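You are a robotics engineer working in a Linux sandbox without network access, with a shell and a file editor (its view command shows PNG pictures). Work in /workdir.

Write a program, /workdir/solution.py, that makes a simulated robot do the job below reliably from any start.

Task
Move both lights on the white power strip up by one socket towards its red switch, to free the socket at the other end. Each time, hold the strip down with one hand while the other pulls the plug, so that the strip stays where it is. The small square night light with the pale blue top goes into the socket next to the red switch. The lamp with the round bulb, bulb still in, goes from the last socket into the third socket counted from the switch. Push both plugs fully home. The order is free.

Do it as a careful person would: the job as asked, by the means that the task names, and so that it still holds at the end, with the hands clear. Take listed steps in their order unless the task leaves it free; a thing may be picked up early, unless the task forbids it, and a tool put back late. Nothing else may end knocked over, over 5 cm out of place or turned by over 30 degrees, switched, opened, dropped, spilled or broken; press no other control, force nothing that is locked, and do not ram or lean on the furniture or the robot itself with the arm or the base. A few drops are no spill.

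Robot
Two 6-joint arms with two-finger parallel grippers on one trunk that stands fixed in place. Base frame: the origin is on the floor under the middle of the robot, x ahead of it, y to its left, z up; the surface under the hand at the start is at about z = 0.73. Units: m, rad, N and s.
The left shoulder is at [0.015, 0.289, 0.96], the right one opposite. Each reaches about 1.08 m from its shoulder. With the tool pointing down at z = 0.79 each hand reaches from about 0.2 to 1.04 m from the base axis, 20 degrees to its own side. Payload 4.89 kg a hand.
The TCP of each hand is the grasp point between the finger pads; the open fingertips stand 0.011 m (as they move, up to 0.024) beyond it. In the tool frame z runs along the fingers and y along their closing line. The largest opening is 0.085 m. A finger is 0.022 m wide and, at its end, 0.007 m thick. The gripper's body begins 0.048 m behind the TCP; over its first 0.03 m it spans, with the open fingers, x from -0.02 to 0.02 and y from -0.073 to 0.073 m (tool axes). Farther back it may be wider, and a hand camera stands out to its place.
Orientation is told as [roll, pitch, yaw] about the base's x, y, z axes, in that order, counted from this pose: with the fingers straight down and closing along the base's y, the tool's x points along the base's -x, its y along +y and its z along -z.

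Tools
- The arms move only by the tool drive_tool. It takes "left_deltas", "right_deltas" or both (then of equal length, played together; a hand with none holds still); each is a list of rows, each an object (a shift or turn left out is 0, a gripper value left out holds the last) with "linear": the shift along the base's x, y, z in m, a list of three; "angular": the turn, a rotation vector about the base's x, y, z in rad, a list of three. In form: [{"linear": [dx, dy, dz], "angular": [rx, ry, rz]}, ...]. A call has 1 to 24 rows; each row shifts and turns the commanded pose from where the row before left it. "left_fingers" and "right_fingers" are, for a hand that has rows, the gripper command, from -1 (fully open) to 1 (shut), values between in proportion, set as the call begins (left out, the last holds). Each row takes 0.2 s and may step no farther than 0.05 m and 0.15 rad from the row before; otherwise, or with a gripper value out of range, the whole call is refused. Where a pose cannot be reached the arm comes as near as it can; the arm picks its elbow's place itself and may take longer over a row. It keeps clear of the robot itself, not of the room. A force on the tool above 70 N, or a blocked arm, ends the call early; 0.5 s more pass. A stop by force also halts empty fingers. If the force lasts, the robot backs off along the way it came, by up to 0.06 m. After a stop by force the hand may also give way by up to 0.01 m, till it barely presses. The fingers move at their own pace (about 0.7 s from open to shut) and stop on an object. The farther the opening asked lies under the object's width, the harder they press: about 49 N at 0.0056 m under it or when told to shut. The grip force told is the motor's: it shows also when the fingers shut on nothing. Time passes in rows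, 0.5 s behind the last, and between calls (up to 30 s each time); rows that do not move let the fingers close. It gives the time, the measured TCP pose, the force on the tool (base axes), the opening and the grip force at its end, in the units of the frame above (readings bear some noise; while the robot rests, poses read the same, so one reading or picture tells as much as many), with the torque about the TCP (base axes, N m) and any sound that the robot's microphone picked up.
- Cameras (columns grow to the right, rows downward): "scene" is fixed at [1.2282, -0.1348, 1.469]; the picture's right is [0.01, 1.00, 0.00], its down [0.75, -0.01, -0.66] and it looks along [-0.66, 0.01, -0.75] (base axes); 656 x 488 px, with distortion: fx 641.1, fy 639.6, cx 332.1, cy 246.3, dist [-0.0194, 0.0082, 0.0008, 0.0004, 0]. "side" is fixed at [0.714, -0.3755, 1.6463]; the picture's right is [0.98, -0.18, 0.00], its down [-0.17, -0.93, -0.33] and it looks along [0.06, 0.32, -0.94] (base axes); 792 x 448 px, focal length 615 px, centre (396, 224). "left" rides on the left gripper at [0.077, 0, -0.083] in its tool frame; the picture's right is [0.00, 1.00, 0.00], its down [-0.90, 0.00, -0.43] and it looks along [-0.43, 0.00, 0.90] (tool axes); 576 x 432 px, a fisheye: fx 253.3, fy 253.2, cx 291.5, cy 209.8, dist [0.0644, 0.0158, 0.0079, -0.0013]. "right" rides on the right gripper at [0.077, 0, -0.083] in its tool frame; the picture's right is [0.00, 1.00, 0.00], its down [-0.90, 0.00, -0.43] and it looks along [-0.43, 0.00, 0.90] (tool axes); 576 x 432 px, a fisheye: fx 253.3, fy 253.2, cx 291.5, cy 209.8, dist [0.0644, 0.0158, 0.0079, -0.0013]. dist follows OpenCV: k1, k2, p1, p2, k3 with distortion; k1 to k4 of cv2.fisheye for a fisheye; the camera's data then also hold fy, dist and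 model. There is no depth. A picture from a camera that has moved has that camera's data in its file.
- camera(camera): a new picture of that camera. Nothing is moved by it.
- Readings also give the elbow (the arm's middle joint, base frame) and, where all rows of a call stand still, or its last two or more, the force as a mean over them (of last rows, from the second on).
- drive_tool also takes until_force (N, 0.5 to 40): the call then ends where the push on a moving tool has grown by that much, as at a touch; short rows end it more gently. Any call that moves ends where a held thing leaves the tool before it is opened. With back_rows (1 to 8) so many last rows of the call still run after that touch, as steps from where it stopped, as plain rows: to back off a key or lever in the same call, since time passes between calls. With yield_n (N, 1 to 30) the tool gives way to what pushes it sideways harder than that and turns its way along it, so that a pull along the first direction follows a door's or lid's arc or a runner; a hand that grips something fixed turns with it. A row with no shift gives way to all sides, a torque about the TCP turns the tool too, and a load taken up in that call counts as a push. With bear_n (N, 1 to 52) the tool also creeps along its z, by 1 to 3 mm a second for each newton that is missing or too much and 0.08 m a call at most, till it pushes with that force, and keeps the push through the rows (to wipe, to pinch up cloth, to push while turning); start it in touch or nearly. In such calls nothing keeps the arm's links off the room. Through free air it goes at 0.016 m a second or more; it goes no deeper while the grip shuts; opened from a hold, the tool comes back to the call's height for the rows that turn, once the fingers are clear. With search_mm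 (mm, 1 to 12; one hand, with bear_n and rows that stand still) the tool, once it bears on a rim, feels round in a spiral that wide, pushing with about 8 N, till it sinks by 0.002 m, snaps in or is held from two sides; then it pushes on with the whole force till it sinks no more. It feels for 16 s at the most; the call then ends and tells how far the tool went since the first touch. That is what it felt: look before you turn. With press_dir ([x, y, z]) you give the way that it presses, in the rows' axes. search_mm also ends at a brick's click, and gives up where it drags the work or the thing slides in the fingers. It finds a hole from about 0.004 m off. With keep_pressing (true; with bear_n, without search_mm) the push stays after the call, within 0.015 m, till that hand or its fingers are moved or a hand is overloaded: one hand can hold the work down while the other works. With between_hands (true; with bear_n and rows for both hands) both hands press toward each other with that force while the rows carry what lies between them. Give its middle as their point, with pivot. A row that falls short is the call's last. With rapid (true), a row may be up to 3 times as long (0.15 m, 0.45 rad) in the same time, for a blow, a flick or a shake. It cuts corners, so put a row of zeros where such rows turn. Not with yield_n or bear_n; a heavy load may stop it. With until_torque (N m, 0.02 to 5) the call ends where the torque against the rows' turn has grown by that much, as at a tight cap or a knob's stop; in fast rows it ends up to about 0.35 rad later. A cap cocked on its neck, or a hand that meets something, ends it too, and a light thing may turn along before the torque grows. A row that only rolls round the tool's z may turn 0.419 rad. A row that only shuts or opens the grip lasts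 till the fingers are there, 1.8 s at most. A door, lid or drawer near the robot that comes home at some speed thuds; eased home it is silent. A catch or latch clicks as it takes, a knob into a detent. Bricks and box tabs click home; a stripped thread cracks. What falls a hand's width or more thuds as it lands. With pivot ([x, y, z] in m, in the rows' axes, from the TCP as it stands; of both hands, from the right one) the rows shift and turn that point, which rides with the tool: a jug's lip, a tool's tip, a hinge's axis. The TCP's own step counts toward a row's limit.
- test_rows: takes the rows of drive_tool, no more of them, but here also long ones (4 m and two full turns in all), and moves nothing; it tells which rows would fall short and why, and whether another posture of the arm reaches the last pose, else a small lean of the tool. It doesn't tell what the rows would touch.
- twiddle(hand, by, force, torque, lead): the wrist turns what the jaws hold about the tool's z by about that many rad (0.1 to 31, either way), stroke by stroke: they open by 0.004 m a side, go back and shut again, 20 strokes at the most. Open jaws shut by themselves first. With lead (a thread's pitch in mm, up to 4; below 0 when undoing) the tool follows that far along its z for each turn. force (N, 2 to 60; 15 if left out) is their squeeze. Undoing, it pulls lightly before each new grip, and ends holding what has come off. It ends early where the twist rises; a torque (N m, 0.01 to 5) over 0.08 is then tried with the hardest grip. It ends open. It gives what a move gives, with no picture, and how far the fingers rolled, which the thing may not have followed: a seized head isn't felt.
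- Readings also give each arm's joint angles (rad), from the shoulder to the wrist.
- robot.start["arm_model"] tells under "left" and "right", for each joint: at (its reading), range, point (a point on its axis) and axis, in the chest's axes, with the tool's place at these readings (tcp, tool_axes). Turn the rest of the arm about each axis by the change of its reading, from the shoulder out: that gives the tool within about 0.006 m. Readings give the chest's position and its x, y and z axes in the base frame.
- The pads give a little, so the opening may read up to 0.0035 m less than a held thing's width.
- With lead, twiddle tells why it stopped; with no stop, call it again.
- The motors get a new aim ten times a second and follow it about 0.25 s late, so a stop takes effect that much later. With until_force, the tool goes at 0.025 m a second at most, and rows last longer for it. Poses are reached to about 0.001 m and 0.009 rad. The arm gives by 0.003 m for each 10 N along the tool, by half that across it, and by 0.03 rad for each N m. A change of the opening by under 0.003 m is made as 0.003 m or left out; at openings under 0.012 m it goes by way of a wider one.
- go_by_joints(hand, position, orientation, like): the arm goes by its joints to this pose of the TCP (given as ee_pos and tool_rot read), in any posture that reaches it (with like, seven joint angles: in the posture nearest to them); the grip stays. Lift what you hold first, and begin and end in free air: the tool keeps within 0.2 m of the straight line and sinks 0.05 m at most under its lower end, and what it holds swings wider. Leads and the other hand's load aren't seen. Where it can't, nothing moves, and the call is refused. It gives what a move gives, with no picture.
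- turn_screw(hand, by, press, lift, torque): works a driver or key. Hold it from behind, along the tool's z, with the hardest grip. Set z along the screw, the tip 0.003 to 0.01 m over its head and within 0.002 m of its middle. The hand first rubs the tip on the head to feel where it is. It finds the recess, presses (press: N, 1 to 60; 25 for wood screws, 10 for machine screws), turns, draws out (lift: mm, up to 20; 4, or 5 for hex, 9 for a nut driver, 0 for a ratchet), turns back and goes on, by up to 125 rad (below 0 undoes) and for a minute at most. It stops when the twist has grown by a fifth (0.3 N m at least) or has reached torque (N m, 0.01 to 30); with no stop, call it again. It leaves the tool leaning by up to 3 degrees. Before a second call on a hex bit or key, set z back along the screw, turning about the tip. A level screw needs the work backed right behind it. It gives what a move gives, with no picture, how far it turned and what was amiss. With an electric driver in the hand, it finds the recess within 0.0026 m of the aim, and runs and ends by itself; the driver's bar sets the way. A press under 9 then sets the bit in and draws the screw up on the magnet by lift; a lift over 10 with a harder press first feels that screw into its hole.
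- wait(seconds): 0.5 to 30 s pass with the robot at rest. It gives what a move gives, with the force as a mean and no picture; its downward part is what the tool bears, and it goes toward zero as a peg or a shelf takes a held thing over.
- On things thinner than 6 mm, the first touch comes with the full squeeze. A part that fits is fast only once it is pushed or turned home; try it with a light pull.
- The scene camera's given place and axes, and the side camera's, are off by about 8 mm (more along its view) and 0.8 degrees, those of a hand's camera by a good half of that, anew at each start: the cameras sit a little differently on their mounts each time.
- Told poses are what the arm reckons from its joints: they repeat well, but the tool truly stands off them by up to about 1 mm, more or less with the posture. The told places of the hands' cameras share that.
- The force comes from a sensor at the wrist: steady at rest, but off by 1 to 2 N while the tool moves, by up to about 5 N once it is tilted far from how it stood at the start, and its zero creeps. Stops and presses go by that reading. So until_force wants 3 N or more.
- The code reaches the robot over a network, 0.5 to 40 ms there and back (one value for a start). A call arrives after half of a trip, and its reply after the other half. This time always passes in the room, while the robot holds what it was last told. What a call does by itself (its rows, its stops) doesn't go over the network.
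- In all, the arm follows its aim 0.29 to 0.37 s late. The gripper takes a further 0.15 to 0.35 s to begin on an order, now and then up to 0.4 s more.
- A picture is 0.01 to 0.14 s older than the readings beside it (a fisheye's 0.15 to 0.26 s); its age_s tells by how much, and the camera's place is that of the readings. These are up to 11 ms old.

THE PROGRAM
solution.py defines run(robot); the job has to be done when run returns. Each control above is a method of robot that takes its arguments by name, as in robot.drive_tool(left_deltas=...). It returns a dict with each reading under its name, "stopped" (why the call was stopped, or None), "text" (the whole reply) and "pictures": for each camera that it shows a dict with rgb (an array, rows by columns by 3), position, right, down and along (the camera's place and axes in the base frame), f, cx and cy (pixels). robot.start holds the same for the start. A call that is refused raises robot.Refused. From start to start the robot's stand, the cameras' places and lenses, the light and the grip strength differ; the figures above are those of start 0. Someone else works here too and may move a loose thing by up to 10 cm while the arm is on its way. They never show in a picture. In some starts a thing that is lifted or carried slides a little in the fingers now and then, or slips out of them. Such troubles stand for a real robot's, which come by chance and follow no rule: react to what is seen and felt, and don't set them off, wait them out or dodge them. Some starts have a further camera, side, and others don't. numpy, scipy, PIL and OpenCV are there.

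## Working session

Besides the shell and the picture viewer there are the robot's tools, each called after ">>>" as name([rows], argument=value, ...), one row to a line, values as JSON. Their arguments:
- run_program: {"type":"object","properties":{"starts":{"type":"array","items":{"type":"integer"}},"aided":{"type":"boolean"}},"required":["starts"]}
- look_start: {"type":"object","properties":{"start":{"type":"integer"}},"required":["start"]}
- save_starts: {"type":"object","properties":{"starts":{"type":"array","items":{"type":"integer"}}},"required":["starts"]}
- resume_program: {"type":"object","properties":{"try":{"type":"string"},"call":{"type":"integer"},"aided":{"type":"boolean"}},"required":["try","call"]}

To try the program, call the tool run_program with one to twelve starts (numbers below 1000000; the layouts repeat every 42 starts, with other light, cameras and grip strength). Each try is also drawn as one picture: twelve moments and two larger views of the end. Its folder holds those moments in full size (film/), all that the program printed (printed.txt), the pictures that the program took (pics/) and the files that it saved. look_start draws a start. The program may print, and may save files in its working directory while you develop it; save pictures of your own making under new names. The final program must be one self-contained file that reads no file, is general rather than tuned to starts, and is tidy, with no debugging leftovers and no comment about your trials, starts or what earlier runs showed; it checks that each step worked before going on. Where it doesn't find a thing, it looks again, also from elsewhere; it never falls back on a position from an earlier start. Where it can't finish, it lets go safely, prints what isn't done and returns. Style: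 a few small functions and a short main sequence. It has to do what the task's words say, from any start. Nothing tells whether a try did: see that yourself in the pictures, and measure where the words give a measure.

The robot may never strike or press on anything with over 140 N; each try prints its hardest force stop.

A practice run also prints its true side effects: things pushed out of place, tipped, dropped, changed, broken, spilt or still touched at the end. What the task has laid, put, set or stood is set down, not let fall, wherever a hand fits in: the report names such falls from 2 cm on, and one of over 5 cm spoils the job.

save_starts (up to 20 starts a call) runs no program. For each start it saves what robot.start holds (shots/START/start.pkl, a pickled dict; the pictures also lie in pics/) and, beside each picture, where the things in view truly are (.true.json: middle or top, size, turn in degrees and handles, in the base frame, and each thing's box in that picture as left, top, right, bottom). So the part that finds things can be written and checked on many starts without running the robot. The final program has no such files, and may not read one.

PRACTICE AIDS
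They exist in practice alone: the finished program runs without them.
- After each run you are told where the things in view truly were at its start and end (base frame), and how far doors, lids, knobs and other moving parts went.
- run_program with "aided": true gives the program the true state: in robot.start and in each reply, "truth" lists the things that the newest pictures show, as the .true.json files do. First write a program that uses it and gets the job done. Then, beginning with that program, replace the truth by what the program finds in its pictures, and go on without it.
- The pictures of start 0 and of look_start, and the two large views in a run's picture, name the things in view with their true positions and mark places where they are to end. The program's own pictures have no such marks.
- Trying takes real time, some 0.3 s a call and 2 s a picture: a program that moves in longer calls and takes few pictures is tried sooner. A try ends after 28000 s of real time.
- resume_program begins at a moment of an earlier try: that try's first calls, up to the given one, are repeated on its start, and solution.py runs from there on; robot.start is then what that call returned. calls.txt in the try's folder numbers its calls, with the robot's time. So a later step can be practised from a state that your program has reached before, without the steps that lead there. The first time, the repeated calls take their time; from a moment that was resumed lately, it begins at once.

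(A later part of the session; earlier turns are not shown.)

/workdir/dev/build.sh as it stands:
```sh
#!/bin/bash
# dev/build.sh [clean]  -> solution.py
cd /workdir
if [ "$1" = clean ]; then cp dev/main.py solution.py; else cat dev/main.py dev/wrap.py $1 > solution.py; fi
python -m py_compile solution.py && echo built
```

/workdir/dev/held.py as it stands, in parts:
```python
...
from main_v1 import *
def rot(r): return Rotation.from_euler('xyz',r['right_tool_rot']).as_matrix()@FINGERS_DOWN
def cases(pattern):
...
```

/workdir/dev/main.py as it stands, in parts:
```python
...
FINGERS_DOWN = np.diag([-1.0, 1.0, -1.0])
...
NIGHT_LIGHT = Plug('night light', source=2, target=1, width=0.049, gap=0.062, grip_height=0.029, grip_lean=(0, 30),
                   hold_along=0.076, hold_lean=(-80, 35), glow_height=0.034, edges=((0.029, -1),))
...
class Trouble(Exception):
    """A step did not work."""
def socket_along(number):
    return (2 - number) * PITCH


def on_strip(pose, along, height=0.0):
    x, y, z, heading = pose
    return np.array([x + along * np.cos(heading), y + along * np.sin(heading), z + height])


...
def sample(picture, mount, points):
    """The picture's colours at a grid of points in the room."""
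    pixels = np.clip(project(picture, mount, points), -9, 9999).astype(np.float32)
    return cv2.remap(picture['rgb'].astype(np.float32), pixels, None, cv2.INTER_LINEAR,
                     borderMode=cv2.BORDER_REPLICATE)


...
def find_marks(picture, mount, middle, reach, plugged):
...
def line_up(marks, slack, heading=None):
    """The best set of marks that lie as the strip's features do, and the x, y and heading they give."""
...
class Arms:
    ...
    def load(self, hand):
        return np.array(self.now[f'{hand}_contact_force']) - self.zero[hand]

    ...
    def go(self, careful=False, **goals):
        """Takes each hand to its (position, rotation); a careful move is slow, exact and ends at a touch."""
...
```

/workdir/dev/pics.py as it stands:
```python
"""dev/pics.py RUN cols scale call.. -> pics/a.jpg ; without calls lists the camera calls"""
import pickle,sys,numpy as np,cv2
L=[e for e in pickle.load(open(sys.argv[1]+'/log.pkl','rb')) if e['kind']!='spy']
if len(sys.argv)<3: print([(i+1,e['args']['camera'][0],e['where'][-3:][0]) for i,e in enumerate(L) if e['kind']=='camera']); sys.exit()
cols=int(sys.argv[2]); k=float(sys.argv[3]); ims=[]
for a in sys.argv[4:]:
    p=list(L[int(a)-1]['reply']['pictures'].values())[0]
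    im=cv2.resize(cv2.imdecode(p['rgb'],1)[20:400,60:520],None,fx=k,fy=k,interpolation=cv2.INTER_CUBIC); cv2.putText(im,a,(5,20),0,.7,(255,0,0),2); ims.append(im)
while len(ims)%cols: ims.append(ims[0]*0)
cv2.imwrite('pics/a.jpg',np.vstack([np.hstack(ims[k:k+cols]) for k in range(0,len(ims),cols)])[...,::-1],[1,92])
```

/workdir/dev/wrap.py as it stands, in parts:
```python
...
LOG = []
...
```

```bash
cd /workdir; python dev/pics.py runs/016_start119; python dev/pics.py runs/016_start116;  python dev/rep.py runs/016_start116 v 64 84 | cut -c1-170
```

```text
[(2, 's', 'new'), (6, 'r', 'survey'), (9, 'r', 'survey'), (12, 'r', 'survey'), (15, 'r', 'survey'), (21, 'r', 'new'), (27, 'r', 'new'), (50, 'r', 'new'), (58, 'r', 'new'), (61, 'r', 'new'), (68, 'r', 'new'), (84, 'r', 'new'), (89, 'r', 'new'), (94, 'r', 'new'), (120, 'r', 'new'), (129, 'r', 'new'), (133, 'r', 'new'), (156, 'r', 'new'), (162, 'r', 'new')]
[(2, 's', 'new'), (5, 'r', 'survey'), (8, 'r', 'survey'), (11, 'r', 'survey'), (14, 'r', 'survey'), (20, 'r', 'new'), (25, 'r', 'new'), (51, 'r', 'new'), (59, 'r', 'new'), (62, 'r', 'new'), (88, 'r', 'new'), (93, 'r', 'new'), (97, 'r', 'new'), (121, 'r', 'new'), (129, 'r', 'new'), (132, 'r', 'new'), (141, 'r', 'new'), (156, 'r', 'new'), (162, 'r', 'new')]
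64 81.3 enter_holes/go r(825.8 -79.1 844.3) F(-0.3 0.6 -1.1) o48.5 L1 
65 82.2 enter_holes/go r(824.5 -79.2 844.6) F(-0.5 0.0 -0.6) o48.5 L1 
66 83.3 enter_holes/tare r(824.5 -79.2 844.4) F(-0.8 0.0 -0.6) o48.5 L1 
67 86.8 enter_holes/touch_down r(825.1 -79.2 816.7) F(0.2 0.5 -1.0) o48.5 L1 stopped in row 15 (right hand): the force on the tool changed by as much as was asked; the co
68 87.7 enter_holes/press/nudge r(825.1 -79.2 812.9) F(-0.3 0.0 3.5) o48.5 L1 
69 88.6 enter_holes/press/nudge r(825.0 -78.9 812.0) F(-1.4 0.0 8.4) o48.5 L1 
70 89.5 enter_holes/press/nudge r(825.1 -78.9 811.5) F(-0.9 0.3 10.3) o48.5 L1 
71 90.4 push_home/work_plug/nudge r(825.0 -78.9 806.8) F(-1.2 0.4 7.6) o48.5 L1 
72 91.3 push_home/work_plug/nudge r(824.9 -78.7 806.0) F(-1.7 0.0 11.3) o48.5 L1 
73 92.2 push_home/work_plug/nudge r(824.6 -78.8 805.9) F(-1.0 0.8 14.9) o48.5 L1 
74 93.2 push_home/work_plug/nudge r(824.9 -78.7 805.1) F(-2.8 -0.8 19.7) o48.5 L1 
75 94.0 push_home/work_plug/nudge r(824.6 -78.8 805.0) F(-2.3 0.1 23.9) o48.5 L1 
76 95.0 push_home/work_plug/nudge r(824.4 -78.8 803.7) F(-1.8 0.4 26.5) o48.5 L1 
77 95.9 push_home/work_plug/nudge r(824.4 -78.8 803.6) F(-2.7 -0.2 31.3) o48.5 L1 
78 96.8 push_home/work_plug/nudge r(824.1 -78.7 803.6) F(-1.8 -1.4 34.4) o48.5 L1 
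79 98.7 push_home/work_plug/rock r(824.8 -78.5 799.5) F(3.4 0.7 25.1) o48.5 L2  heard: snap
80 99.6 push_home/press/nudge r(824.8 -78.5 799.5) F(-0.4 -1.2 30.4) o48.5 L2 
81 100.5 push_home/release_plug/press/nudge r(824.8 -78.6 799.5) F(2.4 0.5 13.2) o48.5 L2 
82 101.4 push_home/release_plug/press/nudge r(825.3 -78.6 799.5) F(0.5 1.2 3.5) o48.5 L2 
83 102.3 push_home/release_plug/press/nudge r(825.4 -78.7 799.4) F(0.3 1.0 2.0) o48.5 L2 
84 104.0 push_home/release_plug/fingers r(825.3 -78.7 798.9) F(-0.2 0.8 -0.7) o59.3 L2 
```

```bash
cd /workdir; python dev/pics.py runs/015_start35 | cut -c1-900;  python dev/rep.py runs/015_start35 v 214 256 | cut -c1-185
```

```text
[(2, 's', 'new'), (5, 'r', 'survey'), (8, 'r', 'survey'), (11, 'r', 'survey'), (14, 'r', 'survey'), (20, 'r', 'new'), (24, 'r', 'new'), (48, 'r', 'new'), (56, 'r', 'new'), (64, 'r', 'new'), (69, 'r', 'new'), (75, 'r', 'new'), (104, 'r', 'new'), (112, 'r', 'new'), (115, 'r', 'new'), (129, 'r', 'new'), (134, 'r', 'new'), (158, 'r', 'new'), (163, 'r', 'new'), (167, 'r', 'new'), (194, 'r', 'new'), (203, 'r', 'new'), (207, 'r', 'new'), (210, 'r', 'new'), (214, 'r', 'new'), (217, 'r', 'new'), (224, 'r', 'new'), (226, 'r', 'new'), (231, 'r', 'new'), (234, 'r', 'new'), (236, 's', 'new'), (249, 'r', 'new'), (252, 'r', 'new'), (256, 'r', 'new'), (261, 'r', 'new')]
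214 cam right  strip(837.0 -87.0 750.0)-99.0/0  light(845.0 -36.0 771.0)-98.0/2 holder(820.0 -188.0 803.0)-98.0/1
      look 0.0004191406296618829 (836.0 -87.4 769.6 81.3)
      sag 0.01300000000000002 None
215 248.6 enter_holes/carry_plug/travel/rise/go r(820.4 -188.2 862.8) F(2.4 -0.3 1.5) o39.6 L2 
217 cam right  strip(837.0 -87.0 750.0)-99.0/0  light(845.0 -36.0 771.0)-98.0/2 holder(820.0 -187.0 811.0)-98.0/1
      look 0.0005882354190097065 (836.0 -87.5 769.6 81.0)
      sag 0.015000000000000022 None
218 250.6 enter_holes/go r(820.6 -188.1 862.1) F(2.2 -0.9 1.7) o39.6 L1 
219 255.3 enter_holes/tare r(820.9 -188.0 861.9) F(3.0 -0.3 2.4) o40.4 L2 
220 256.4 enter_holes/touch_down r(821.1 -187.9 860.6) F(2.6 -0.3 2.5) o40.4 L2 stopped in row 3 (right hand): the force on the tool changed by as much as was asked; the commanded pose 
221 257.3 enter_holes/press/nudge r(820.4 -187.6 860.4) F(2.7 -0.5 11.3) o40.4 L1 
222 258.1 enter_holes/press/nudge r(820.2 -188.2 859.9) F(2.2 0.2 14.1) o40.4 L2 
224 cam right  strip(836.0 -87.0 750.0)-99.0/0  light(844.0 -36.0 771.0)-99.0/2 holder(818.0 -188.0 794.0)-98.0/1
      look 0.0014535462826670467 (834.9 -88.2 769.6 80.9)
      sag 0.015500000000000022 None
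226 cam right  strip(836.0 -87.0 750.0)-99.0/0  light(844.0 -36.0 771.0)-99.0/2 holder(818.0 -188.0 794.0)-98.0/1
      look 9.628708156147454e-05 (834.9 -88.2 769.6 80.9)
      sag 0.015500000000000022 None
227 261.3 enter_holes/carry_plug/travel/rise/go r(820.1 -188.0 859.8) F(3.3 0.0 3.8) o40.4 L2 
228 262.1 enter_holes/carry_plug/travel/rise/go r(820.4 -188.0 863.9) F(2.7 0.0 0.0) o40.4 L1 
229 262.9 enter_holes/carry_plug/travel/go r(816.5 -188.6 866.2) F(2.9 -0.1 -0.6) o40.4 L2 
231 cam right  strip(832.0 -89.0 753.0)-100.0/1  light(841.0 -37.0 773.0)-100.0/3 holder(813.0 -189.0 801.0)-99.0/1
      look 0.05648466671236458 (845.8 -32.8 769.6 80.6)
232 265.8 enter_holes/carry_plug/still_there/rise/go l(822.5 -50.6 1010.6) F(0.9 -0.4 1.5) o0.0 r(816.2 -188.7 1011.1) F(1.9 -0.4 1.2) o40.4 L2 
234 cam right  strip(832.0 -92.0 750.0)-101.0/0  light(841.0 -41.0 771.0)-100.0/2 holder(812.0 -189.0 946.0)-98.0/0
      look inf (845.8 -32.8 769.6 80.6)
236 cam scene  strip(832.0 -92.0 750.0)-101.0/0  light(841.0 -41.0 771.0)-100.0/2 holder(812.0 -189.0 946.0)-98.0/0
      search True (847.1 -102.2 770.0 79.9)
237 269.5 enter_holes/carry_plug/travel/go r(826.6 -201.8 1009.8) F(2.0 0.2 1.5) o40.4 L2 
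238 271.1 enter_holes/carry_plug/travel/go r(827.0 -199.8 881.9) F(5.0 2.6 30.7) o40.8 L1 
239 271.9 enter_holes/carry_plug/travel/go r(826.7 -200.3 881.6) F(7.5 7.2 58.4) o40.8 L2 
240 272.8 enter_holes/carry_plug/travel/go r(828.3 -201.0 881.9) F(1.8 2.0 7.2) o40.8 L2 stopped in row 1 (right hand): the force on the tool passed its limit at 84 N (the readings are 
241 273.7 withdraw/release_plug/press/nudge r(828.4 -200.7 882.0) F(2.0 0.8 4.8) o40.8 L2 
242 275.3 withdraw/release_plug/fingers r(828.7 -200.6 881.3) F(2.2 -0.2 2.2) o51.2 L2 
243 276.3 withdraw/release_plug/shift/go r(771.3 -215.8 919.6) F(2.5 -0.4 1.8) o51.2 L2 
244 277.6 withdraw/rise/go l(822.5 -50.4 1010.5) F(0.9 0.1 0.9) o0.0 r(771.7 -216.0 1010.7) F(2.1 -0.7 1.4) o51.2 L1 
245 279.4 withdraw/go l(886.2 114.9 1009.5) F(0.7 -0.2 1.8) o0.0 L2 
246 281.3 find_plug/look_from/travel/go r(792.5 -102.3 1008.9) F(0.7 -0.4 0.3) o51.2 L1 
247 282.3 find_plug/look_from/travel/go r(792.8 -102.5 973.5) F(0.3 -1.0 0.5) o51.2 L2 
249 cam right  strip(832.0 -92.0 750.0)-101.0/0  light(841.0 -42.0 771.0)-100.0/2 holder(923.0 -194.0 751.0)-41.0/89
      look 0.020347514385741314 (830.4 -92.8 770.0 79.2)
250 284.6 find_plug/look_from/still_there/rise/go l(886.2 114.7 1009.8) F(1.2 -0.3 1.6) o0.0 r(792.8 -102.7 1009.2) F(0.4 -0.1 0.1) o51.2 L2 
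252 cam right  strip(832.0 -92.0 750.0)-101.0/0  light(841.0 -42.0 771.0)-100.0/2 holder(923.0 -194.0 751.0)-41.0/89
      look 0.00048314156216042105 (830.3 -92.3 770.0 79.2)
253 286.6 find_plug/look_from/travel/go r(776.5 -91.3 1010.3) F(1.0 -0.3 0.2) o51.2 L2 
254 287.6 find_plug/look_from/travel/go r(775.3 -91.1 973.3) F(0.2 -0.5 0.2) o51.2 L1 
256 cam right  strip(832.0 -92.0 750.0)-101.0/0  light(841.0 -42.0 771.0)-100.0/2 holder(923.0 -194.0 751.0)-41.0/89
      look 0.0001369587382982085 (830.3 -92.2 770.0 79.2)
```

```bash
cd /workdir; python dev/rep.py runs/015_start35 v 112 213 | grep -v "^      look\|nudge" | cut -c1-175
```

```text
112 cam right  strip(825.0 -130.0 750.0)-91.0/0  light(827.0 -131.0 819.0)-90.0/1 holder(824.0 -232.0 783.0)-90.0/0
      sag -0.002999999999999994 None
113 131.0 enter_holes/carry_plug/travel/go r(824.1 -79.4 847.4) F(1.0 -0.5 0.6) o48.4 L2 
115 cam right  strip(825.0 -130.0 750.0)-91.0/0  light(825.0 -79.0 820.0)-90.0/1 holder(824.0 -232.0 783.0)-90.0/0
      sag -0.002999999999999994 None
116 133.1 enter_holes/go r(825.7 -78.8 842.2) F(1.4 -0.7 0.8) o48.4 L2 
117 134.0 enter_holes/go r(826.6 -79.3 840.7) F(1.1 -0.7 0.4) o48.4 L2 
118 134.8 enter_holes/go r(826.2 -80.0 842.3) F(1.1 -0.5 0.0) o48.4 L2 
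119 139.5 enter_holes/tare r(826.6 -80.4 843.6) F(1.3 -2.0 3.7) o0.0 L2 
120 140.5 enter_holes/touch_down r(826.5 -80.2 843.3) F(1.1 -0.6 1.0) o0.0 L2 stopped in row 3 (right hand): the force on the tool changed by as much as was asked; the command
122 143.4 withdraw/release_plug/fingers r(826.5 -79.4 841.8) F(2.1 -0.8 1.1) o59.5 L2 
123 144.4 withdraw/release_plug/shift/go r(791.3 -78.4 902.1) F(1.6 -0.8 0.3) o59.5 L2 
124 145.8 withdraw/rise/go l(823.9 49.7 1009.9) F(0.9 -0.3 1.9) o0.0 r(791.4 -78.6 1010.6) F(1.3 -0.6 0.9) o59.5 L2 
125 146.9 withdraw/go l(828.4 89.3 1010.7) F(0.9 -0.4 2.0) o0.0 L2 
126 148.9 find_plug/look_from/travel/go r(772.4 -138.6 1009.9) F(0.3 -0.3 1.1) o59.5 L2 
127 150.0 find_plug/look_from/travel/go r(772.1 -139.8 972.0) F(0.5 0.1 0.6) o59.5 L2 
129 cam right  strip(825.0 -129.0 750.0)-91.0/0  light(826.0 -77.0 781.0)-90.0/4 holder(824.0 -231.0 783.0)-90.0/0
130 152.1 look_from/travel/rise/go r(772.1 -139.9 1009.7) F(0.3 -0.5 0.4) o59.5 L2 
131 154.2 look_from/travel/go r(788.6 -79.9 1010.7) F(1.1 -0.2 1.1) o59.5 L2 
132 155.4 look_from/travel/go r(788.9 -79.8 908.9) F(1.1 -0.3 1.6) o59.5 L2 
134 cam right  strip(825.0 -129.0 750.0)-91.0/0  light(826.0 -77.0 781.0)-90.0/4 holder(824.0 -231.0 783.0)-90.0/0
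      shines False (825.0 -129.7 769.6 89.3)
      shines False (825.0 -129.7 769.6 89.3)
135 157.9 take_plug/fingers r(789.0 -79.9 908.9) F(1.2 -0.6 1.5) o62.4 L2 
136 158.9 take_plug/go r(795.5 -77.9 860.6) F(1.3 -0.8 0.7) o62.4 L2 
137 163.0 take_plug/go r(825.3 -78.2 808.1) F(1.0 -0.9 0.9) o62.4 L2 
138 164.0 take_plug/tare r(825.3 -78.2 808.1) F(0.9 -0.8 1.0) o62.4 L2 
139 165.8 take_plug/fingers r(825.3 -78.1 808.9) F(0.9 -1.3 1.1) o48.4 L2 
154 179.1 push_home/release_plug/fingers r(823.7 -78.8 796.7) F(0.9 -0.8 1.2) o59.2 L2 
155 180.3 push_home/release_plug/shift/go r(788.2 -78.4 857.2) F(1.4 -0.7 0.4) o59.2 L2 
156 181.3 push_home/go r(790.8 -78.1 909.7) F(0.9 -0.9 1.0) o59.2 L2 
158 cam right  strip(825.0 -130.0 750.0)-91.0/0  light(826.0 -78.0 771.0)-91.0/2 holder(823.0 -232.0 783.0)-91.0/0
159 183.7 hold_strip/look_from/travel/rise/go l(828.5 88.8 1010.0) F(0.5 -0.6 1.5) o0.0 r(790.9 -77.8 1010.0) F(0.8 -0.9 0.4) o59.2 L2 
160 186.4 hold_strip/look_from/travel/go l(823.5 -69.8 1010.1) F(1.1 -0.4 1.6) o0.0 r(769.8 -255.2 1010.5) F(2.0 0.3 2.0) o59.2 L2 
161 188.7 hold_strip/look_from/travel/go l(822.8 -71.6 926.5) F(1.1 -0.4 1.9) o0.0 r(770.3 -255.9 891.1) F(2.2 0.3 2.9) o59.2 L2 
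163 cam right  strip(825.0 -130.0 750.0)-91.0/0  light(826.0 -78.0 771.0)-91.0/2 holder(823.0 -232.0 783.0)-91.0/0
164 191.3 hold_strip/go l(821.1 -131.7 845.3) F(1.3 -0.2 1.8) o0.0 L2 
165 193.7 hold_strip/go l(820.9 -151.0 809.4) F(1.2 -0.5 1.7) o0.0 L2 
167 cam right  strip(825.0 -130.0 750.0)-91.0/0  light(826.0 -78.0 771.0)-91.0/2 holder(823.0 -232.0 783.0)-91.0/0
168 195.9 hold_strip/go l(822.4 -151.3 804.6) F(0.7 -0.9 1.7) o0.0 L2 
169 196.7 hold_strip/go l(820.3 -151.9 804.4) F(1.2 -0.4 1.9) o0.0 L2 
170 197.6 hold_strip/go l(820.6 -150.7 804.2) F(1.2 -0.6 1.7) o0.0 L2 
171 198.6 hold_strip/tare l(820.6 -150.8 804.2) F(1.0 -0.2 1.5) o0.0 L2 
172 200.4 hold_strip/touch_down l(821.3 -150.5 796.1) F(0.9 -0.3 2.6) o0.0 L3 stopped in row 6 (left hand): the force on the tool changed by as much as was asked; the commande
      shines True (823.6 -130.4 769.6 89.2)
179 207.9 pull_plug/take_plug/fingers r(770.9 -255.8 891.0) F(1.8 -0.3 2.9) o66.0 L55 
180 208.9 pull_plug/take_plug/go r(776.7 -251.9 836.2) F(2.3 -0.4 2.4) o66.0 L56 
181 212.1 pull_plug/take_plug/go r(821.7 -233.7 801.0) F(1.4 0.0 2.5) o66.0 L56 
182 213.0 pull_plug/take_plug/go r(822.5 -231.6 801.6) F(1.3 -0.4 2.4) o66.0 L56 
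183 214.0 pull_plug/take_plug/tare r(822.5 -231.6 801.5) F(1.6 -0.5 2.5) o66.0 L56 
184 216.0 pull_plug/take_plug/fingers r(822.4 -232.0 802.0) F(1.2 -2.1 6.8) o40.4 L55 
189 221.2 pull_plug/work_plug/rock r(823.8 -231.7 804.3) F(-1.7 -0.7 -20.9) o40.4 L56 
190 223.0 pull_plug/work_plug/rock r(823.5 -231.1 810.8) F(0.9 0.6 -9.2) o40.4 L56 
192 224.8 pull_plug/go r(823.8 -231.7 848.5) F(1.7 -0.1 1.7) o40.4 L55 
194 cam right  strip(825.0 -130.0 750.0)-91.0/0  light(826.0 -78.0 771.0)-91.0/2 holder(823.0 -232.0 796.0)-91.0/1
200 234.6 free_strip/shift/go l(820.9 -150.2 839.7) F(1.2 0.0 1.7) o0.0 L2 
201 236.0 free_strip/shift/go l(822.7 -50.0 880.1) F(0.9 -0.3 1.2) o0.0 L1 
203 cam right  strip(825.0 -130.0 750.0)-91.0/0  light(826.0 -78.0 771.0)-91.0/2 holder(824.0 -232.0 796.0)-91.0/1
      sag 0.0055000000000000136 None
204 238.9 enter_holes/carry_plug/travel/rise/go r(823.6 -232.4 855.4) F(1.6 -0.2 1.1) o40.0 L2 
205 240.0 enter_holes/carry_plug/travel/go r(824.5 -179.6 855.8) F(1.9 -1.3 1.5) o39.6 L1 
207 cam right  strip(837.0 -87.0 750.0)-99.0/0  light(845.0 -36.0 771.0)-98.0/2 holder(823.0 -179.0 804.0)-91.0/1
208 242.8 enter_holes/carry_plug/still_there/rise/go l(822.6 -50.6 1009.9) F(0.9 -0.2 1.3) o0.0 r(824.9 -179.9 1009.3) F(2.0 0.0 1.7) o39.6 L1 
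210 cam right  strip(837.0 -87.0 750.0)-99.0/0  light(845.0 -36.0 771.0)-98.0/2 holder(824.0 -179.0 957.0)-91.0/1
211 245.0 enter_holes/carry_plug/travel/go r(820.3 -187.7 1009.1) F(1.9 0.2 1.9) o39.6 L1 
212 246.6 enter_holes/carry_plug/travel/go r(820.4 -188.1 855.4) F(2.0 -0.4 1.8) o39.6 L2 
```

```bash
cd /workdir
cat > dev/fault2.py <<'E'

# ======== fault: each plug is let go of with its pins in the holes, but not home
DONE = set()
def FAULT(robot, name, where, args):
    last = next((e['reply'] for e in LOG[::-1] if e['kind'] in ('drive_tool', 'wait')), None)
    if last is None: return
    which = 'N' if last['right_opening'] > 0.045 else 'L'
    if name == 'drive_tool' and 'push_home' in where and 'work_plug' in where and which not in DONE:
        DONE.add(which); raise Trouble('FAULT ' + which)
E
dev/build.sh dev/fault2.py
```

```text
built
```

>>> run_program(starts=[122,112,106], aided=true)

```text
start 122: the program ran to its end; ended at 227 s after 193 calls; force stops 0; side effects: none; picture: runs/017_start122/film.png
truly, at the start (base frame, m): power strip middle [0.825, -0.13, 0.75], turned -90.0 degrees; plug-in night light middle [0.825, -0.13, 0.77], turned -90.0 degrees; plug-in lamp holder middle [0.825, -0.232, 0.783], turned -90.0 degrees; steel nail middle [0.408, -0.014, 0.835], turned -97.0 degrees; frosted plastic glass middle [0.548, 0.041, 0.763], turned -70.0 degrees; steel nail middle [0.403, -0.058, 0.835], turned -97.0 degrees; measuring tape hook middle [0.561, -0.019, 0.747], slid to -0.0 (shut 0.0, open 0.045); tape measure middle [0.601, -0.029, 0.747], turned -143.0 degrees; steel nail middle [0.395, -0.103, 0.835], turned -97.0 degrees; tape lock slider middle [0.569, -0.048, 0.747], slid to 0.0 (shut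 0.0, open 0.007); plastic spoon middle [0.367, 0.204, 0.785], turned -149.0 degrees; yellow tape marker middle [0.61, -0.509, 0.73], turned -128.0 degrees; white tape marker middle [0.585, -0.529, 0.73], turned -152.0 degrees; steel nail middle [0.391, -0.15, 0.835], turned -97.0 degrees; green tape marker middle [0.75, -0.449, 0.73], turned -92.0 degrees; white tape marker middle [0.722, -0.569, 0.73], turned -173.0 degrees
truly, at the end (base frame, m): power strip middle [0.825, -0.131, 0.75], turned -91.0 degrees; plug-in night light middle [0.826, -0.079, 0.77], turned -91.0 degrees; plug-in lamp holder middle [0.823, -0.182, 0.783], turned -91.0 degrees; led light bulb middle [0.823, -0.182, 0.857], turned -91.0 degrees; power strip switch middle [0.827, -0.034, 0.772], turned to 12.0 degrees (shut -12.0, open 12.0); crumpled tissue middle [0.943, 0.105, 0.747], its own corners [[0.918, 0.05, 0.752], [0.909, 0.044, 0.759], [1.008, 0.075, 0.739], [1.004, 0.074, 0.734]], 28% lying open; plastic bowl middle [0.794, 0.226, 0.761], turned -90.0 degrees; blue tape marker middle [0.758, -0.244, 0.73], turned -134.0 degrees; deep plastic plate middle [0.962, 0.115, 0.746], turned -90.0 degrees; wrist strap middle [0.643, -0.1, 0.736]; yellow tape marker middle [0.897, -0.196, 0.73], turned -114.0 degrees; tape measure middle [0.601, -0.029, 0.747], turned -143.0 degrees; yellow tape marker middle [0.609, -0.223, 0.73], turned -101.0 degrees; white tape marker middle [0.774, -0.325, 0.73], turned -104.0 degrees; white tape marker middle [0.692, -0.309, 0.73], turned -99.0 degrees; tape lock slider middle [0.569, -0.048, 0.747], slid to 0.0 (shut 0.0, open 0.007)
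truly, parts that move: measuring tape hook slides from 0 (shut) to 45 (open) mm: -0 at the start, -0 to -0 on the way, -0 at the end; tape lock slider slides from 0 (shut) to 7 (open) mm: 0 at the start, 0 to 0 on the way, 0 at the end; power strip switch turns from -12 (shut) to 12 (open) degrees: 12 at the start, 12 to 12 on the way, 12 at the end; second strip socket slides from 0 (shut) to 0 (open) mm: 0 at the start, 0 to 0 on the way, 0 at the end; first strip socket slides from 0 (shut) to 0 (open) mm: 0 at the start, 0 to 0 on the way, 0 at the end
Going back to the night light: FAULT N.
Going back to the lamp: FAULT L.
The night light is in socket 1 and is on.
The lamp is in socket 3 and is on.

start 112: the program ran to its end; ended at 228 s after 203 calls; force stops 0; side effects: none; picture: runs/017_start112/film.png
truly, at the start (base frame, m): power strip middle [0.825, -0.18, 0.75], turned -90.0 degrees; plug-in night light middle [0.825, -0.18, 0.77], turned -90.0 degrees; plug-in lamp holder middle [0.825, -0.282, 0.783], turned -90.0 degrees; steel nail middle [0.385, -0.247, 0.835], turned -97.0 degrees; steel nail middle [0.408, -0.063, 0.835], turned -97.0 degrees; frosted plastic glass middle [0.548, -0.009, 0.763], turned -70.0 degrees; steel nail middle [0.391, -0.2, 0.835], turned -97.0 degrees; white tape marker middle [0.585, -0.579, 0.73], turned -152.0 degrees; yellow tape marker middle [0.61, -0.559, 0.73], turned -128.0 degrees; steel nail middle [0.403, -0.107, 0.835], turned -97.0 degrees; plastic spoon middle [0.367, 0.154, 0.785], turned -149.0 degrees; measuring tape hook middle [0.561, -0.069, 0.747], slid to -0.0 (shut 0.0, open 0.045); yellow tape marker middle [0.688, -0.385, 0.73], turned -173.0 degrees; yellow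 tape marker middle [0.609, -0.272, 0.73], turned -101.0 degrees; tape measure middle [0.601, -0.078, 0.747], turned -143.0 degrees; white tape marker middle [0.692, -0.359, 0.73], turned -99.0 degrees
truly, at the end (base frame, m): power strip middle [0.825, -0.18, 0.75], turned -91.0 degrees; plug-in night light middle [0.826, -0.129, 0.77], turned -90.0 degrees; plug-in lamp holder middle [0.824, -0.231, 0.783], turned -90.0 degrees; led light bulb middle [0.824, -0.231, 0.857], turned -90.0 degrees; power strip switch middle [0.827, -0.083, 0.772], turned to 12.0 degrees (shut -12.0, open 12.0); crumpled tissue middle [0.943, 0.055, 0.747], its own corners [[0.918, 0.0, 0.752], [0.909, -0.006, 0.759], [1.008, 0.025, 0.739], [1.004, 0.024, 0.734]], 28% lying open; plastic bowl middle [0.794, 0.176, 0.761], turned -90.0 degrees; blue tape marker middle [0.758, -0.294, 0.73], turned -134.0 degrees; deep plastic plate middle [0.962, 0.065, 0.746], turned -90.0 degrees; wrist strap middle [0.643, -0.15, 0.736]; yellow tape marker middle [0.897, -0.245, 0.73], turned -114.0 degrees; tape measure middle [0.601, -0.078, 0.747], turned -143.0 degrees; yellow tape marker middle [0.609, -0.272, 0.73], turned -101.0 degrees; white tape marker middle [0.774, -0.375, 0.73], turned -104.0 degrees; white tape marker middle [0.692, -0.359, 0.73], turned -99.0 degrees; tape lock slider middle [0.569, -0.097, 0.747], slid to 0.0 (shut 0.0, open 0.007)
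truly, parts that move: measuring tape hook slides from 0 (shut) to 45 (open) mm: -0 at the start, -0 to -0 on the way, -0 at the end; power strip switch turns from -12 (shut) to 12 (open) degrees: 12 at the start, 12 to 12 on the way, 12 at the end; tape lock slider slides from 0 (shut) to 7 (open) mm: 0 at the start, 0 to 0 on the way, 0 at the end; second strip socket slides from 0 (shut) to 0 (open) mm: 0.2 at the start, 0.2 to 0.2 on the way, 0.2 at the end; first strip socket slides from 0 (shut) to 0 (open) mm: 0 at the start, 0 to 0 on the way, 0 at the end
Going back to the night light: FAULT N.
Going back to the lamp: FAULT L.
The night light is in socket 1 and is on.
The lamp is in socket 3 and is on.

start 106: the program ran to its end; ended at 238 s after 196 calls; force stops 0; side effects: none; picture: runs/017_start106/film.png
truly, at the start (base frame, m): power strip middle [0.825, -0.18, 0.75], turned -90.0 degrees; plug-in night light middle [0.825, -0.18, 0.77], turned -90.0 degrees; plug-in lamp holder middle [0.825, -0.282, 0.783], turned -90.0 degrees; steel nail middle [0.385, -0.247, 0.835], turned -97.0 degrees; frosted plastic glass middle [0.548, -0.009, 0.763], turned -70.0 degrees; steel nail middle [0.408, -0.063, 0.835], turned -97.0 degrees; steel nail middle [0.391, -0.2, 0.835], turned -97.0 degrees; plastic spoon middle [0.367, 0.154, 0.785], turned -149.0 degrees; plastic bowl middle [0.794, 0.176, 0.761], turned -90.0 degrees; measuring tape hook middle [0.561, -0.069, 0.747], slid to -0.0 (shut 0.0, open 0.045); tape measure middle [0.601, -0.078, 0.747], turned -143.0 degrees; frosted plastic glass middle [0.65, 0.34, 0.763], turned 100.0 degrees; steel nail middle [0.403, -0.107, 0.835], turned -97.0 degrees; large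 plastic mug middle [0.351, 0.161, 0.773], turned 120.0 degrees; steel nail middle [0.395, -0.153, 0.835], turned -97.0 degrees; yellow tape marker middle [0.609, -0.272, 0.73], turned -101.0 degrees
truly, at the end (base frame, m): power strip middle [0.825, -0.181, 0.75], turned -91.0 degrees; plug-in night light middle [0.826, -0.13, 0.77], turned -90.0 degrees; plug-in lamp holder middle [0.825, -0.231, 0.783], turned -90.0 degrees; led light bulb middle [0.825, -0.231, 0.857], turned -90.0 degrees; power strip switch middle [0.827, -0.084, 0.772], turned to 12.0 degrees (shut -12.0, open 12.0); crumpled tissue middle [0.943, 0.055, 0.747], its own corners [[0.918, 0.0, 0.752], [0.909, -0.006, 0.759], [1.008, 0.025, 0.739], [1.004, 0.024, 0.734]], 28% lying open; plastic bowl middle [0.794, 0.176, 0.761], turned -90.0 degrees; blue tape marker middle [0.758, -0.294, 0.73], turned -134.0 degrees; deep plastic plate middle [0.962, 0.065, 0.746], turned -90.0 degrees; wrist strap middle [0.643, -0.15, 0.736]; yellow tape marker middle [0.897, -0.245, 0.73], turned -114.0 degrees; tape measure middle [0.601, -0.078, 0.747], turned -143.0 degrees; yellow tape marker middle [0.609, -0.272, 0.73], turned -101.0 degrees; white tape marker middle [0.774, -0.375, 0.73], turned -104.0 degrees; white tape marker middle [0.692, -0.359, 0.73], turned -99.0 degrees; tape lock slider middle [0.569, -0.097, 0.747], slid to 0.0 (shut 0.0, open 0.007)
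truly, parts that move: measuring tape hook slides from 0 (shut) to 45 (open) mm: -0 at the start, -0 to -0 on the way, -0 at the end; power strip switch turns from -12 (shut) to 12 (open) degrees: 12 at the start, 12 to 12 on the way, 12 at the end; tape lock slider slides from 0 (shut) to 7 (open) mm: 0 at the start, 0 to 0 on the way, 0 at the end; second strip socket slides from 0 (shut) to 0 (open) mm: 0.1 at the start, 0.1 to 0.1 on the way, 0.1 at the end; first strip socket slides from 0 (shut) to 0 (open) mm: 0 at the start, 0 to 0 on the way, 0 at the end
Going back to the night light: FAULT N.
Going back to the lamp: FAULT L.
The night light is in socket 1 and is on.
The lamp is in socket 3 and is on.
```

```bash
cd /workdir
cat > dev/t11.py <<'E'
import sys,glob,pickle; sys.path.insert(0,'/workdir/dev')
from main import *
ims=[]
for d in sorted(glob.glob('runs/017_*')):
    L=pickle.load(open(d+'/log.pkl','rb'))
    cams=[e for e in L if e['kind']=='camera']
    fp=[i for i,e in enumerate(cams) if 'find_plug' in e['where']][-1]
    for e in (cams[fp],cams[fp+1],cams[-2],cams[-1]):
        ims.append(cv2.imdecode(e['reply']['pictures']['right']['rgb'],1)[20:330,110:470])
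cv2.imwrite('pics/a.jpg',np.vstack([np.hstack(ims[k:k+4]) for k in range(0,12,4)])[...,::-1],[1,92])
E
python dev/t11.py
```

```text
(no output)
```

View /workdir/pics/a.jpg

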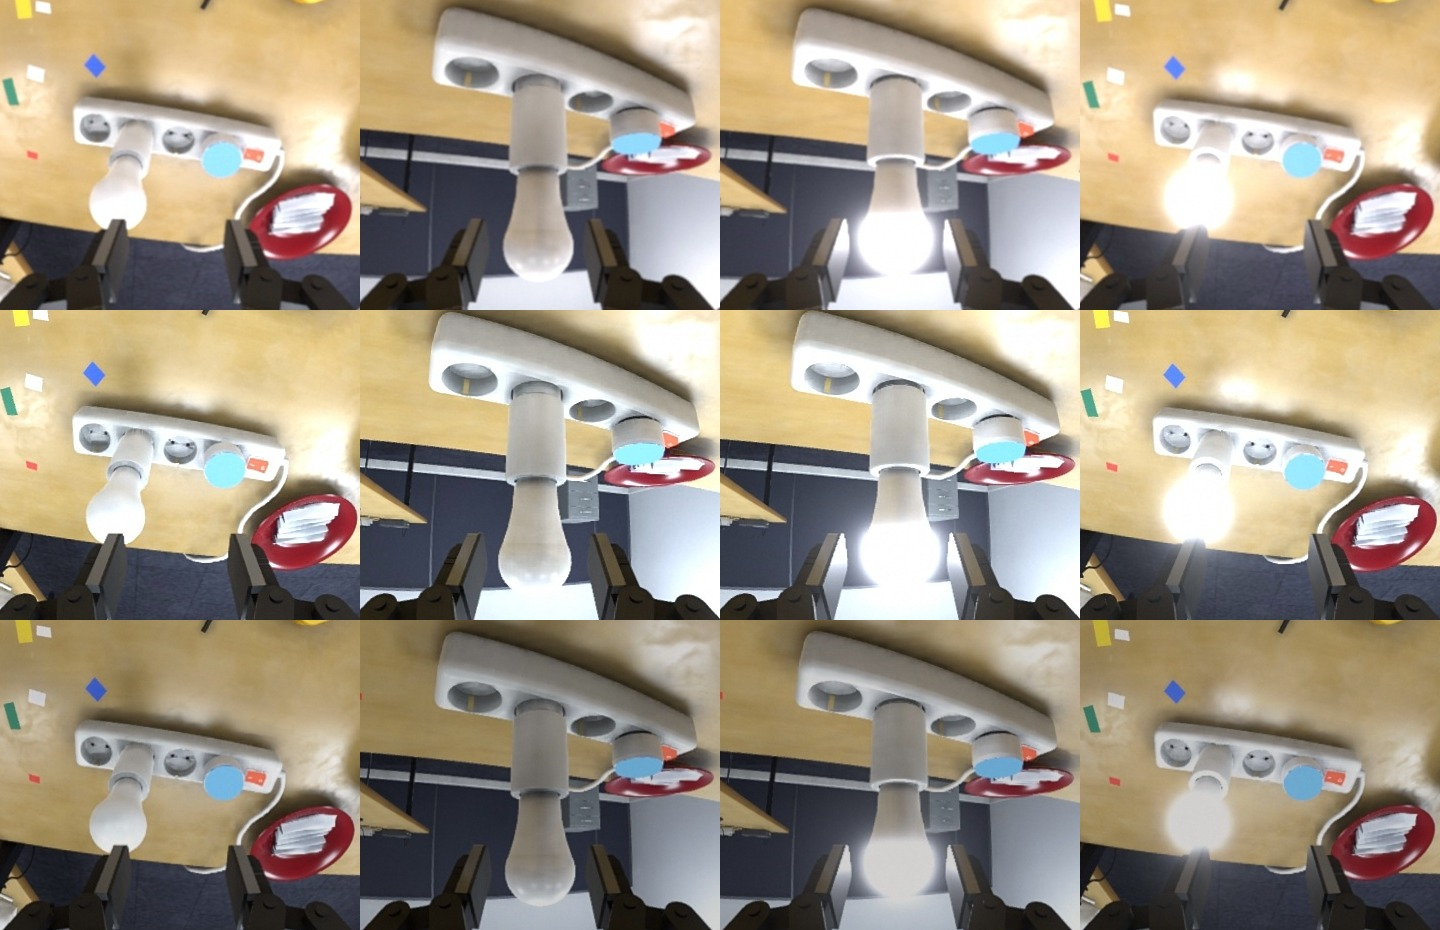

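```bash
cd /workdir; cat > dev/t9.py <<'E'
import sys,glob,pickle; sys.path.insert(0,'/workdir/dev')
from main import *
def patch(p,m,pt):
    offsets = np.mgrid[-4:5, -4:5, :1].reshape(3, 9, 9).T * 0.002
    return np.median(sample(p,m,pt+offsets),(0,1))
R=[];N=[]
for d in sorted(glob.glob(sys.argv[1])):
    L=pickle.load(open(d+'/log.pkl','rb')); n=0
    for k,e in enumerate(L):
        if e['kind']!='spy':
            n+=1
            if e['kind']=='camera': cam=e; cn=n
            else: last=e['reply']
            continue
        if e['name']!='look' or e['result']>0.01: continue
        p=dict(cam['reply']['pictures']['right']); p['rgb']=cv2.imdecode(p['rgb'],1)
        pl=e['plugged']; m=e['mount']; pose=e['pose']
        tilt=np.degrees(np.arccos(-(Rotation.from_euler('xyz',last['right_tool_rot']).as_matrix()@FINGERS_DOWN)[2,2]))
        tag=f"{d[5:8]}/{d.split('start')[1]}@{cn}"
        if len(pl)<2: continue
        if tilt>50:
            a=socket_along(pl['lamp']); R.append((patch(p,m,on_strip(pose,a,0.112)).mean()/patch(p,m,on_strip(pose,a,0.032)).mean(),tag))
        if 25<tilt<35 and 'find_plug' not in cam['where'] or (tilt>50 and 'push_home' in cam['where']):
            c=patch(p,m,on_strip(pose,socket_along(pl['night light']),0.034)); N.append((c[2]/c[0],tag))
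for A in (R,N):
    A.sort(); print(len(A),*[f'{a:.2f}:{t}' for a,t in A[:22]],'...',f'{A[-1][0]:.2f}')
E
python dev/t9.py 'runs/01[1-7]_*'
```

```text
Traceback (most recent call last):
  File "/workdir/dev/t9.py", line 15, in <module>
    if e['name']!='look' or e['result']>0.01: continue
                            ^^^^^^^^^^^^^^^^
TypeError: '>' not supported between instances of 'NoneType' and 'float'
```

```bash
cd /workdir; sed -i "s/or e\['result'\]>0.01/or e['result'] is None or e['result']>0.01/" dev/t9.py; python dev/t9.py 'runs/01[1-7]_*'
```

```text
101 1.00:017/112@176 1.03:017/106@171 1.07:017/122@167 1.26:013/112@152 1.28:017/112@115 1.37:017/112@119 1.40:017/106@115 1.40:013/112@93 1.40:017/112@197 1.41:017/106@110 1.42:012/106@154 1.42:016/117@159 1.42:013/112@97 1.44:016/123@149 1.47:016/120@154 1.47:017/106@190 1.50:016/115@144 1.50:012/104@160 1.50:016/120@90 1.51:012/100@154 1.52:012/107@153 1.52:016/117@97 ... 1.76
151 1.01:015/33@126 1.02:015/33@166 1.02:015/33@156 1.03:015/33@197 1.08:015/33@70 1.10:017/106@83 1.13:015/35@134 1.13:015/35@75 1.13:015/35@69 1.14:017/112@85 1.15:015/33@66 1.16:017/122@80 1.17:014/34@77 1.18:014/34@73 1.43:013/112@152 1.49:017/112@21 1.50:013/112@21 1.53:012/106@21 1.53:013/112@88 1.54:012/106@25 1.56:016/123@149 1.56:017/112@110 ... 2.04
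```

```bash
cd /workdir; cat > dev/t12.py <<'E'
import sys,glob,pickle; sys.path.insert(0,'/workdir/dev')
from main import *
np.set_printoptions(precision=3,suppress=True)
L=pickle.load(open('runs/015_start35/log.pkl','rb')); n=0
for e in L:
    if e['kind']=='spy':
        if e['pose'] is not None: spy=e
        continue
    n+=1
    if n==231:
        p=dict(e['reply']['pictures']['right']); p['rgb']=cv2.imdecode(p['rgb'],1)
        marks=find_marks(p,spy['mount'],spy['pose'][:3],0.25,{NIGHT_LIGHT:1})
        for m in marks:
            if m.height or m.along==0: print(m.along,m.place,round(m.score,2))
        print(*line_up(marks,0.005,spy['pose'][3]),sep='\n')
E
python dev/t12.py; python dev/pics.py runs/015_start35 4 0.9 203 214 224 231
```

```text
0.0 [ 0.837 -0.083  0.77 ] 0.66
0.0 [ 0.829 -0.133  0.77 ] 0.62
0.0 [ 0.882 -0.053  0.77 ] 0.35
0.0 [ 0.845 -0.034  0.77 ] 0.32
0.0 [ 0.971 -0.207  0.77 ] 0.3
0.0 [ 0.926 -0.007  0.77 ] 0.29
0.0 [ 0.967 -0.045  0.77 ] 0.29
0.0 [ 1.049 -0.197  0.77 ] 0.28
0.0 [ 0.781 -0.136  0.77 ] 0.28
0.0 [ 0.751 -0.192  0.77 ] 0.28
0.0 [0.839 0.052 0.77 ] 0.28
0.0 [ 0.984 -0.042  0.77 ] 0.27
0.051 [ 0.846 -0.03   0.8  ] 0.38
[Mark(along=0.0, height=0.0, place=array([ 0.837, -0.083,  0.77 ]), score=np.float32(0.65881777)), Mark(along=-0.051, height=0.0, place=array([ 0.829, -0.133,  0.77 ]), score=np.float32(0.6182008)), Mark(along=0.051, height=0.03, place=array([ 0.846, -0.03 ,  0.8  ]), score=np.float32(0.38446796))]
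(np.float64(0.837289910093721), np.float64(-0.0828593733168886), np.float64(1.4150836667422353))
```

View /workdir/pics/a.jpg

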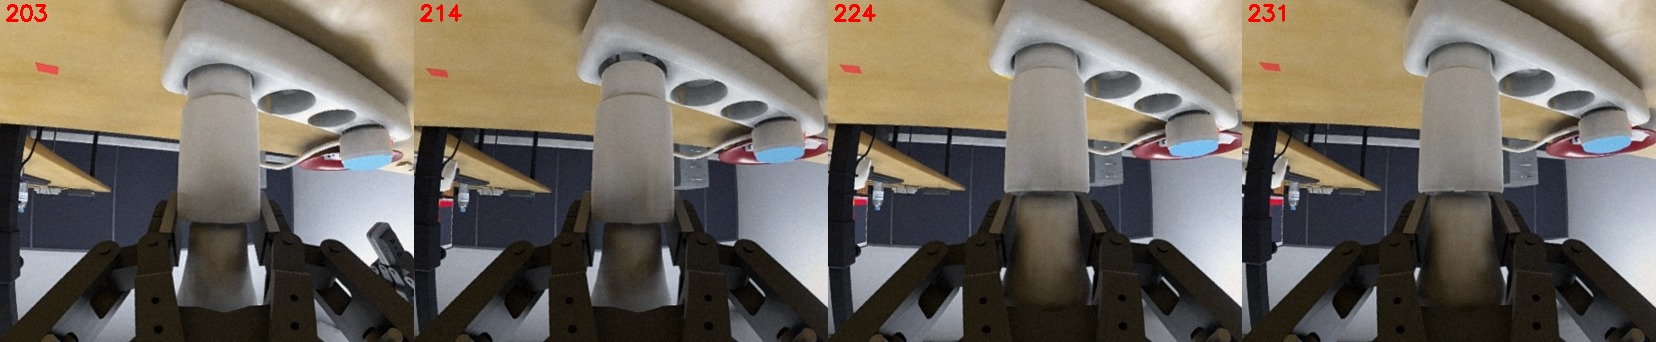

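```bash
cd /workdir; python dev/rep.py runs/015_start35 v 192 214 | grep -v "nudge" | cut -c1-150
```

```text
192 224.8 pull_plug/go r(823.8 -231.7 848.5) F(1.7 -0.1 1.7) o40.4 L55 
194 cam right  strip(825.0 -130.0 750.0)-91.0/0  light(826.0 -78.0 771.0)-91.0/2 holder(823.0 -232.0 796.0)-91.0/1
      look 0.05170935024896583 (825.9 -78.8 769.6 89.2)
200 234.6 free_strip/shift/go l(820.9 -150.2 839.7) F(1.2 0.0 1.7) o0.0 L2 
201 236.0 free_strip/shift/go l(822.7 -50.0 880.1) F(0.9 -0.3 1.2) o0.0 L1 
203 cam right  strip(825.0 -130.0 750.0)-91.0/0  light(826.0 -78.0 771.0)-91.0/2 holder(824.0 -232.0 796.0)-91.0/1
      look 0.0005602993351311056 (826.3 -78.5 769.6 89.1)
      sag 0.0055000000000000136 None
204 238.9 enter_holes/carry_plug/travel/rise/go r(823.6 -232.4 855.4) F(1.6 -0.2 1.1) o40.0 L2 
205 240.0 enter_holes/carry_plug/travel/go r(824.5 -179.6 855.8) F(1.9 -1.3 1.5) o39.6 L1 
207 cam right  strip(837.0 -87.0 750.0)-99.0/0  light(845.0 -36.0 771.0)-98.0/2 holder(823.0 -179.0 804.0)-91.0/1
      look 0.025880943772955987 (836.7 -87.2 769.6 81.3)
208 242.8 enter_holes/carry_plug/still_there/rise/go l(822.6 -50.6 1009.9) F(0.9 -0.2 1.3) o0.0 r(824.9 -179.9 1009.3) F(2.0 0.0 1.7) o39.6 L1 
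210 cam right  strip(837.0 -87.0 750.0)-99.0/0  light(845.0 -36.0 771.0)-98.0/2 holder(824.0 -179.0 957.0)-91.0/1
      look 0.000817388075565641 (836.1 -87.1 769.6 81.2)
211 245.0 enter_holes/carry_plug/travel/go r(820.3 -187.7 1009.1) F(1.9 0.2 1.9) o39.6 L1 
212 246.6 enter_holes/carry_plug/travel/go r(820.4 -188.1 855.4) F(2.0 -0.4 1.8) o39.6 L2 
214 cam right  strip(837.0 -87.0 750.0)-99.0/0  light(845.0 -36.0 771.0)-98.0/2 holder(820.0 -188.0 803.0)-98.0/1
      look 0.0004191406296618829 (836.0 -87.4 769.6 81.3)
      sag 0.01300000000000002 None
```

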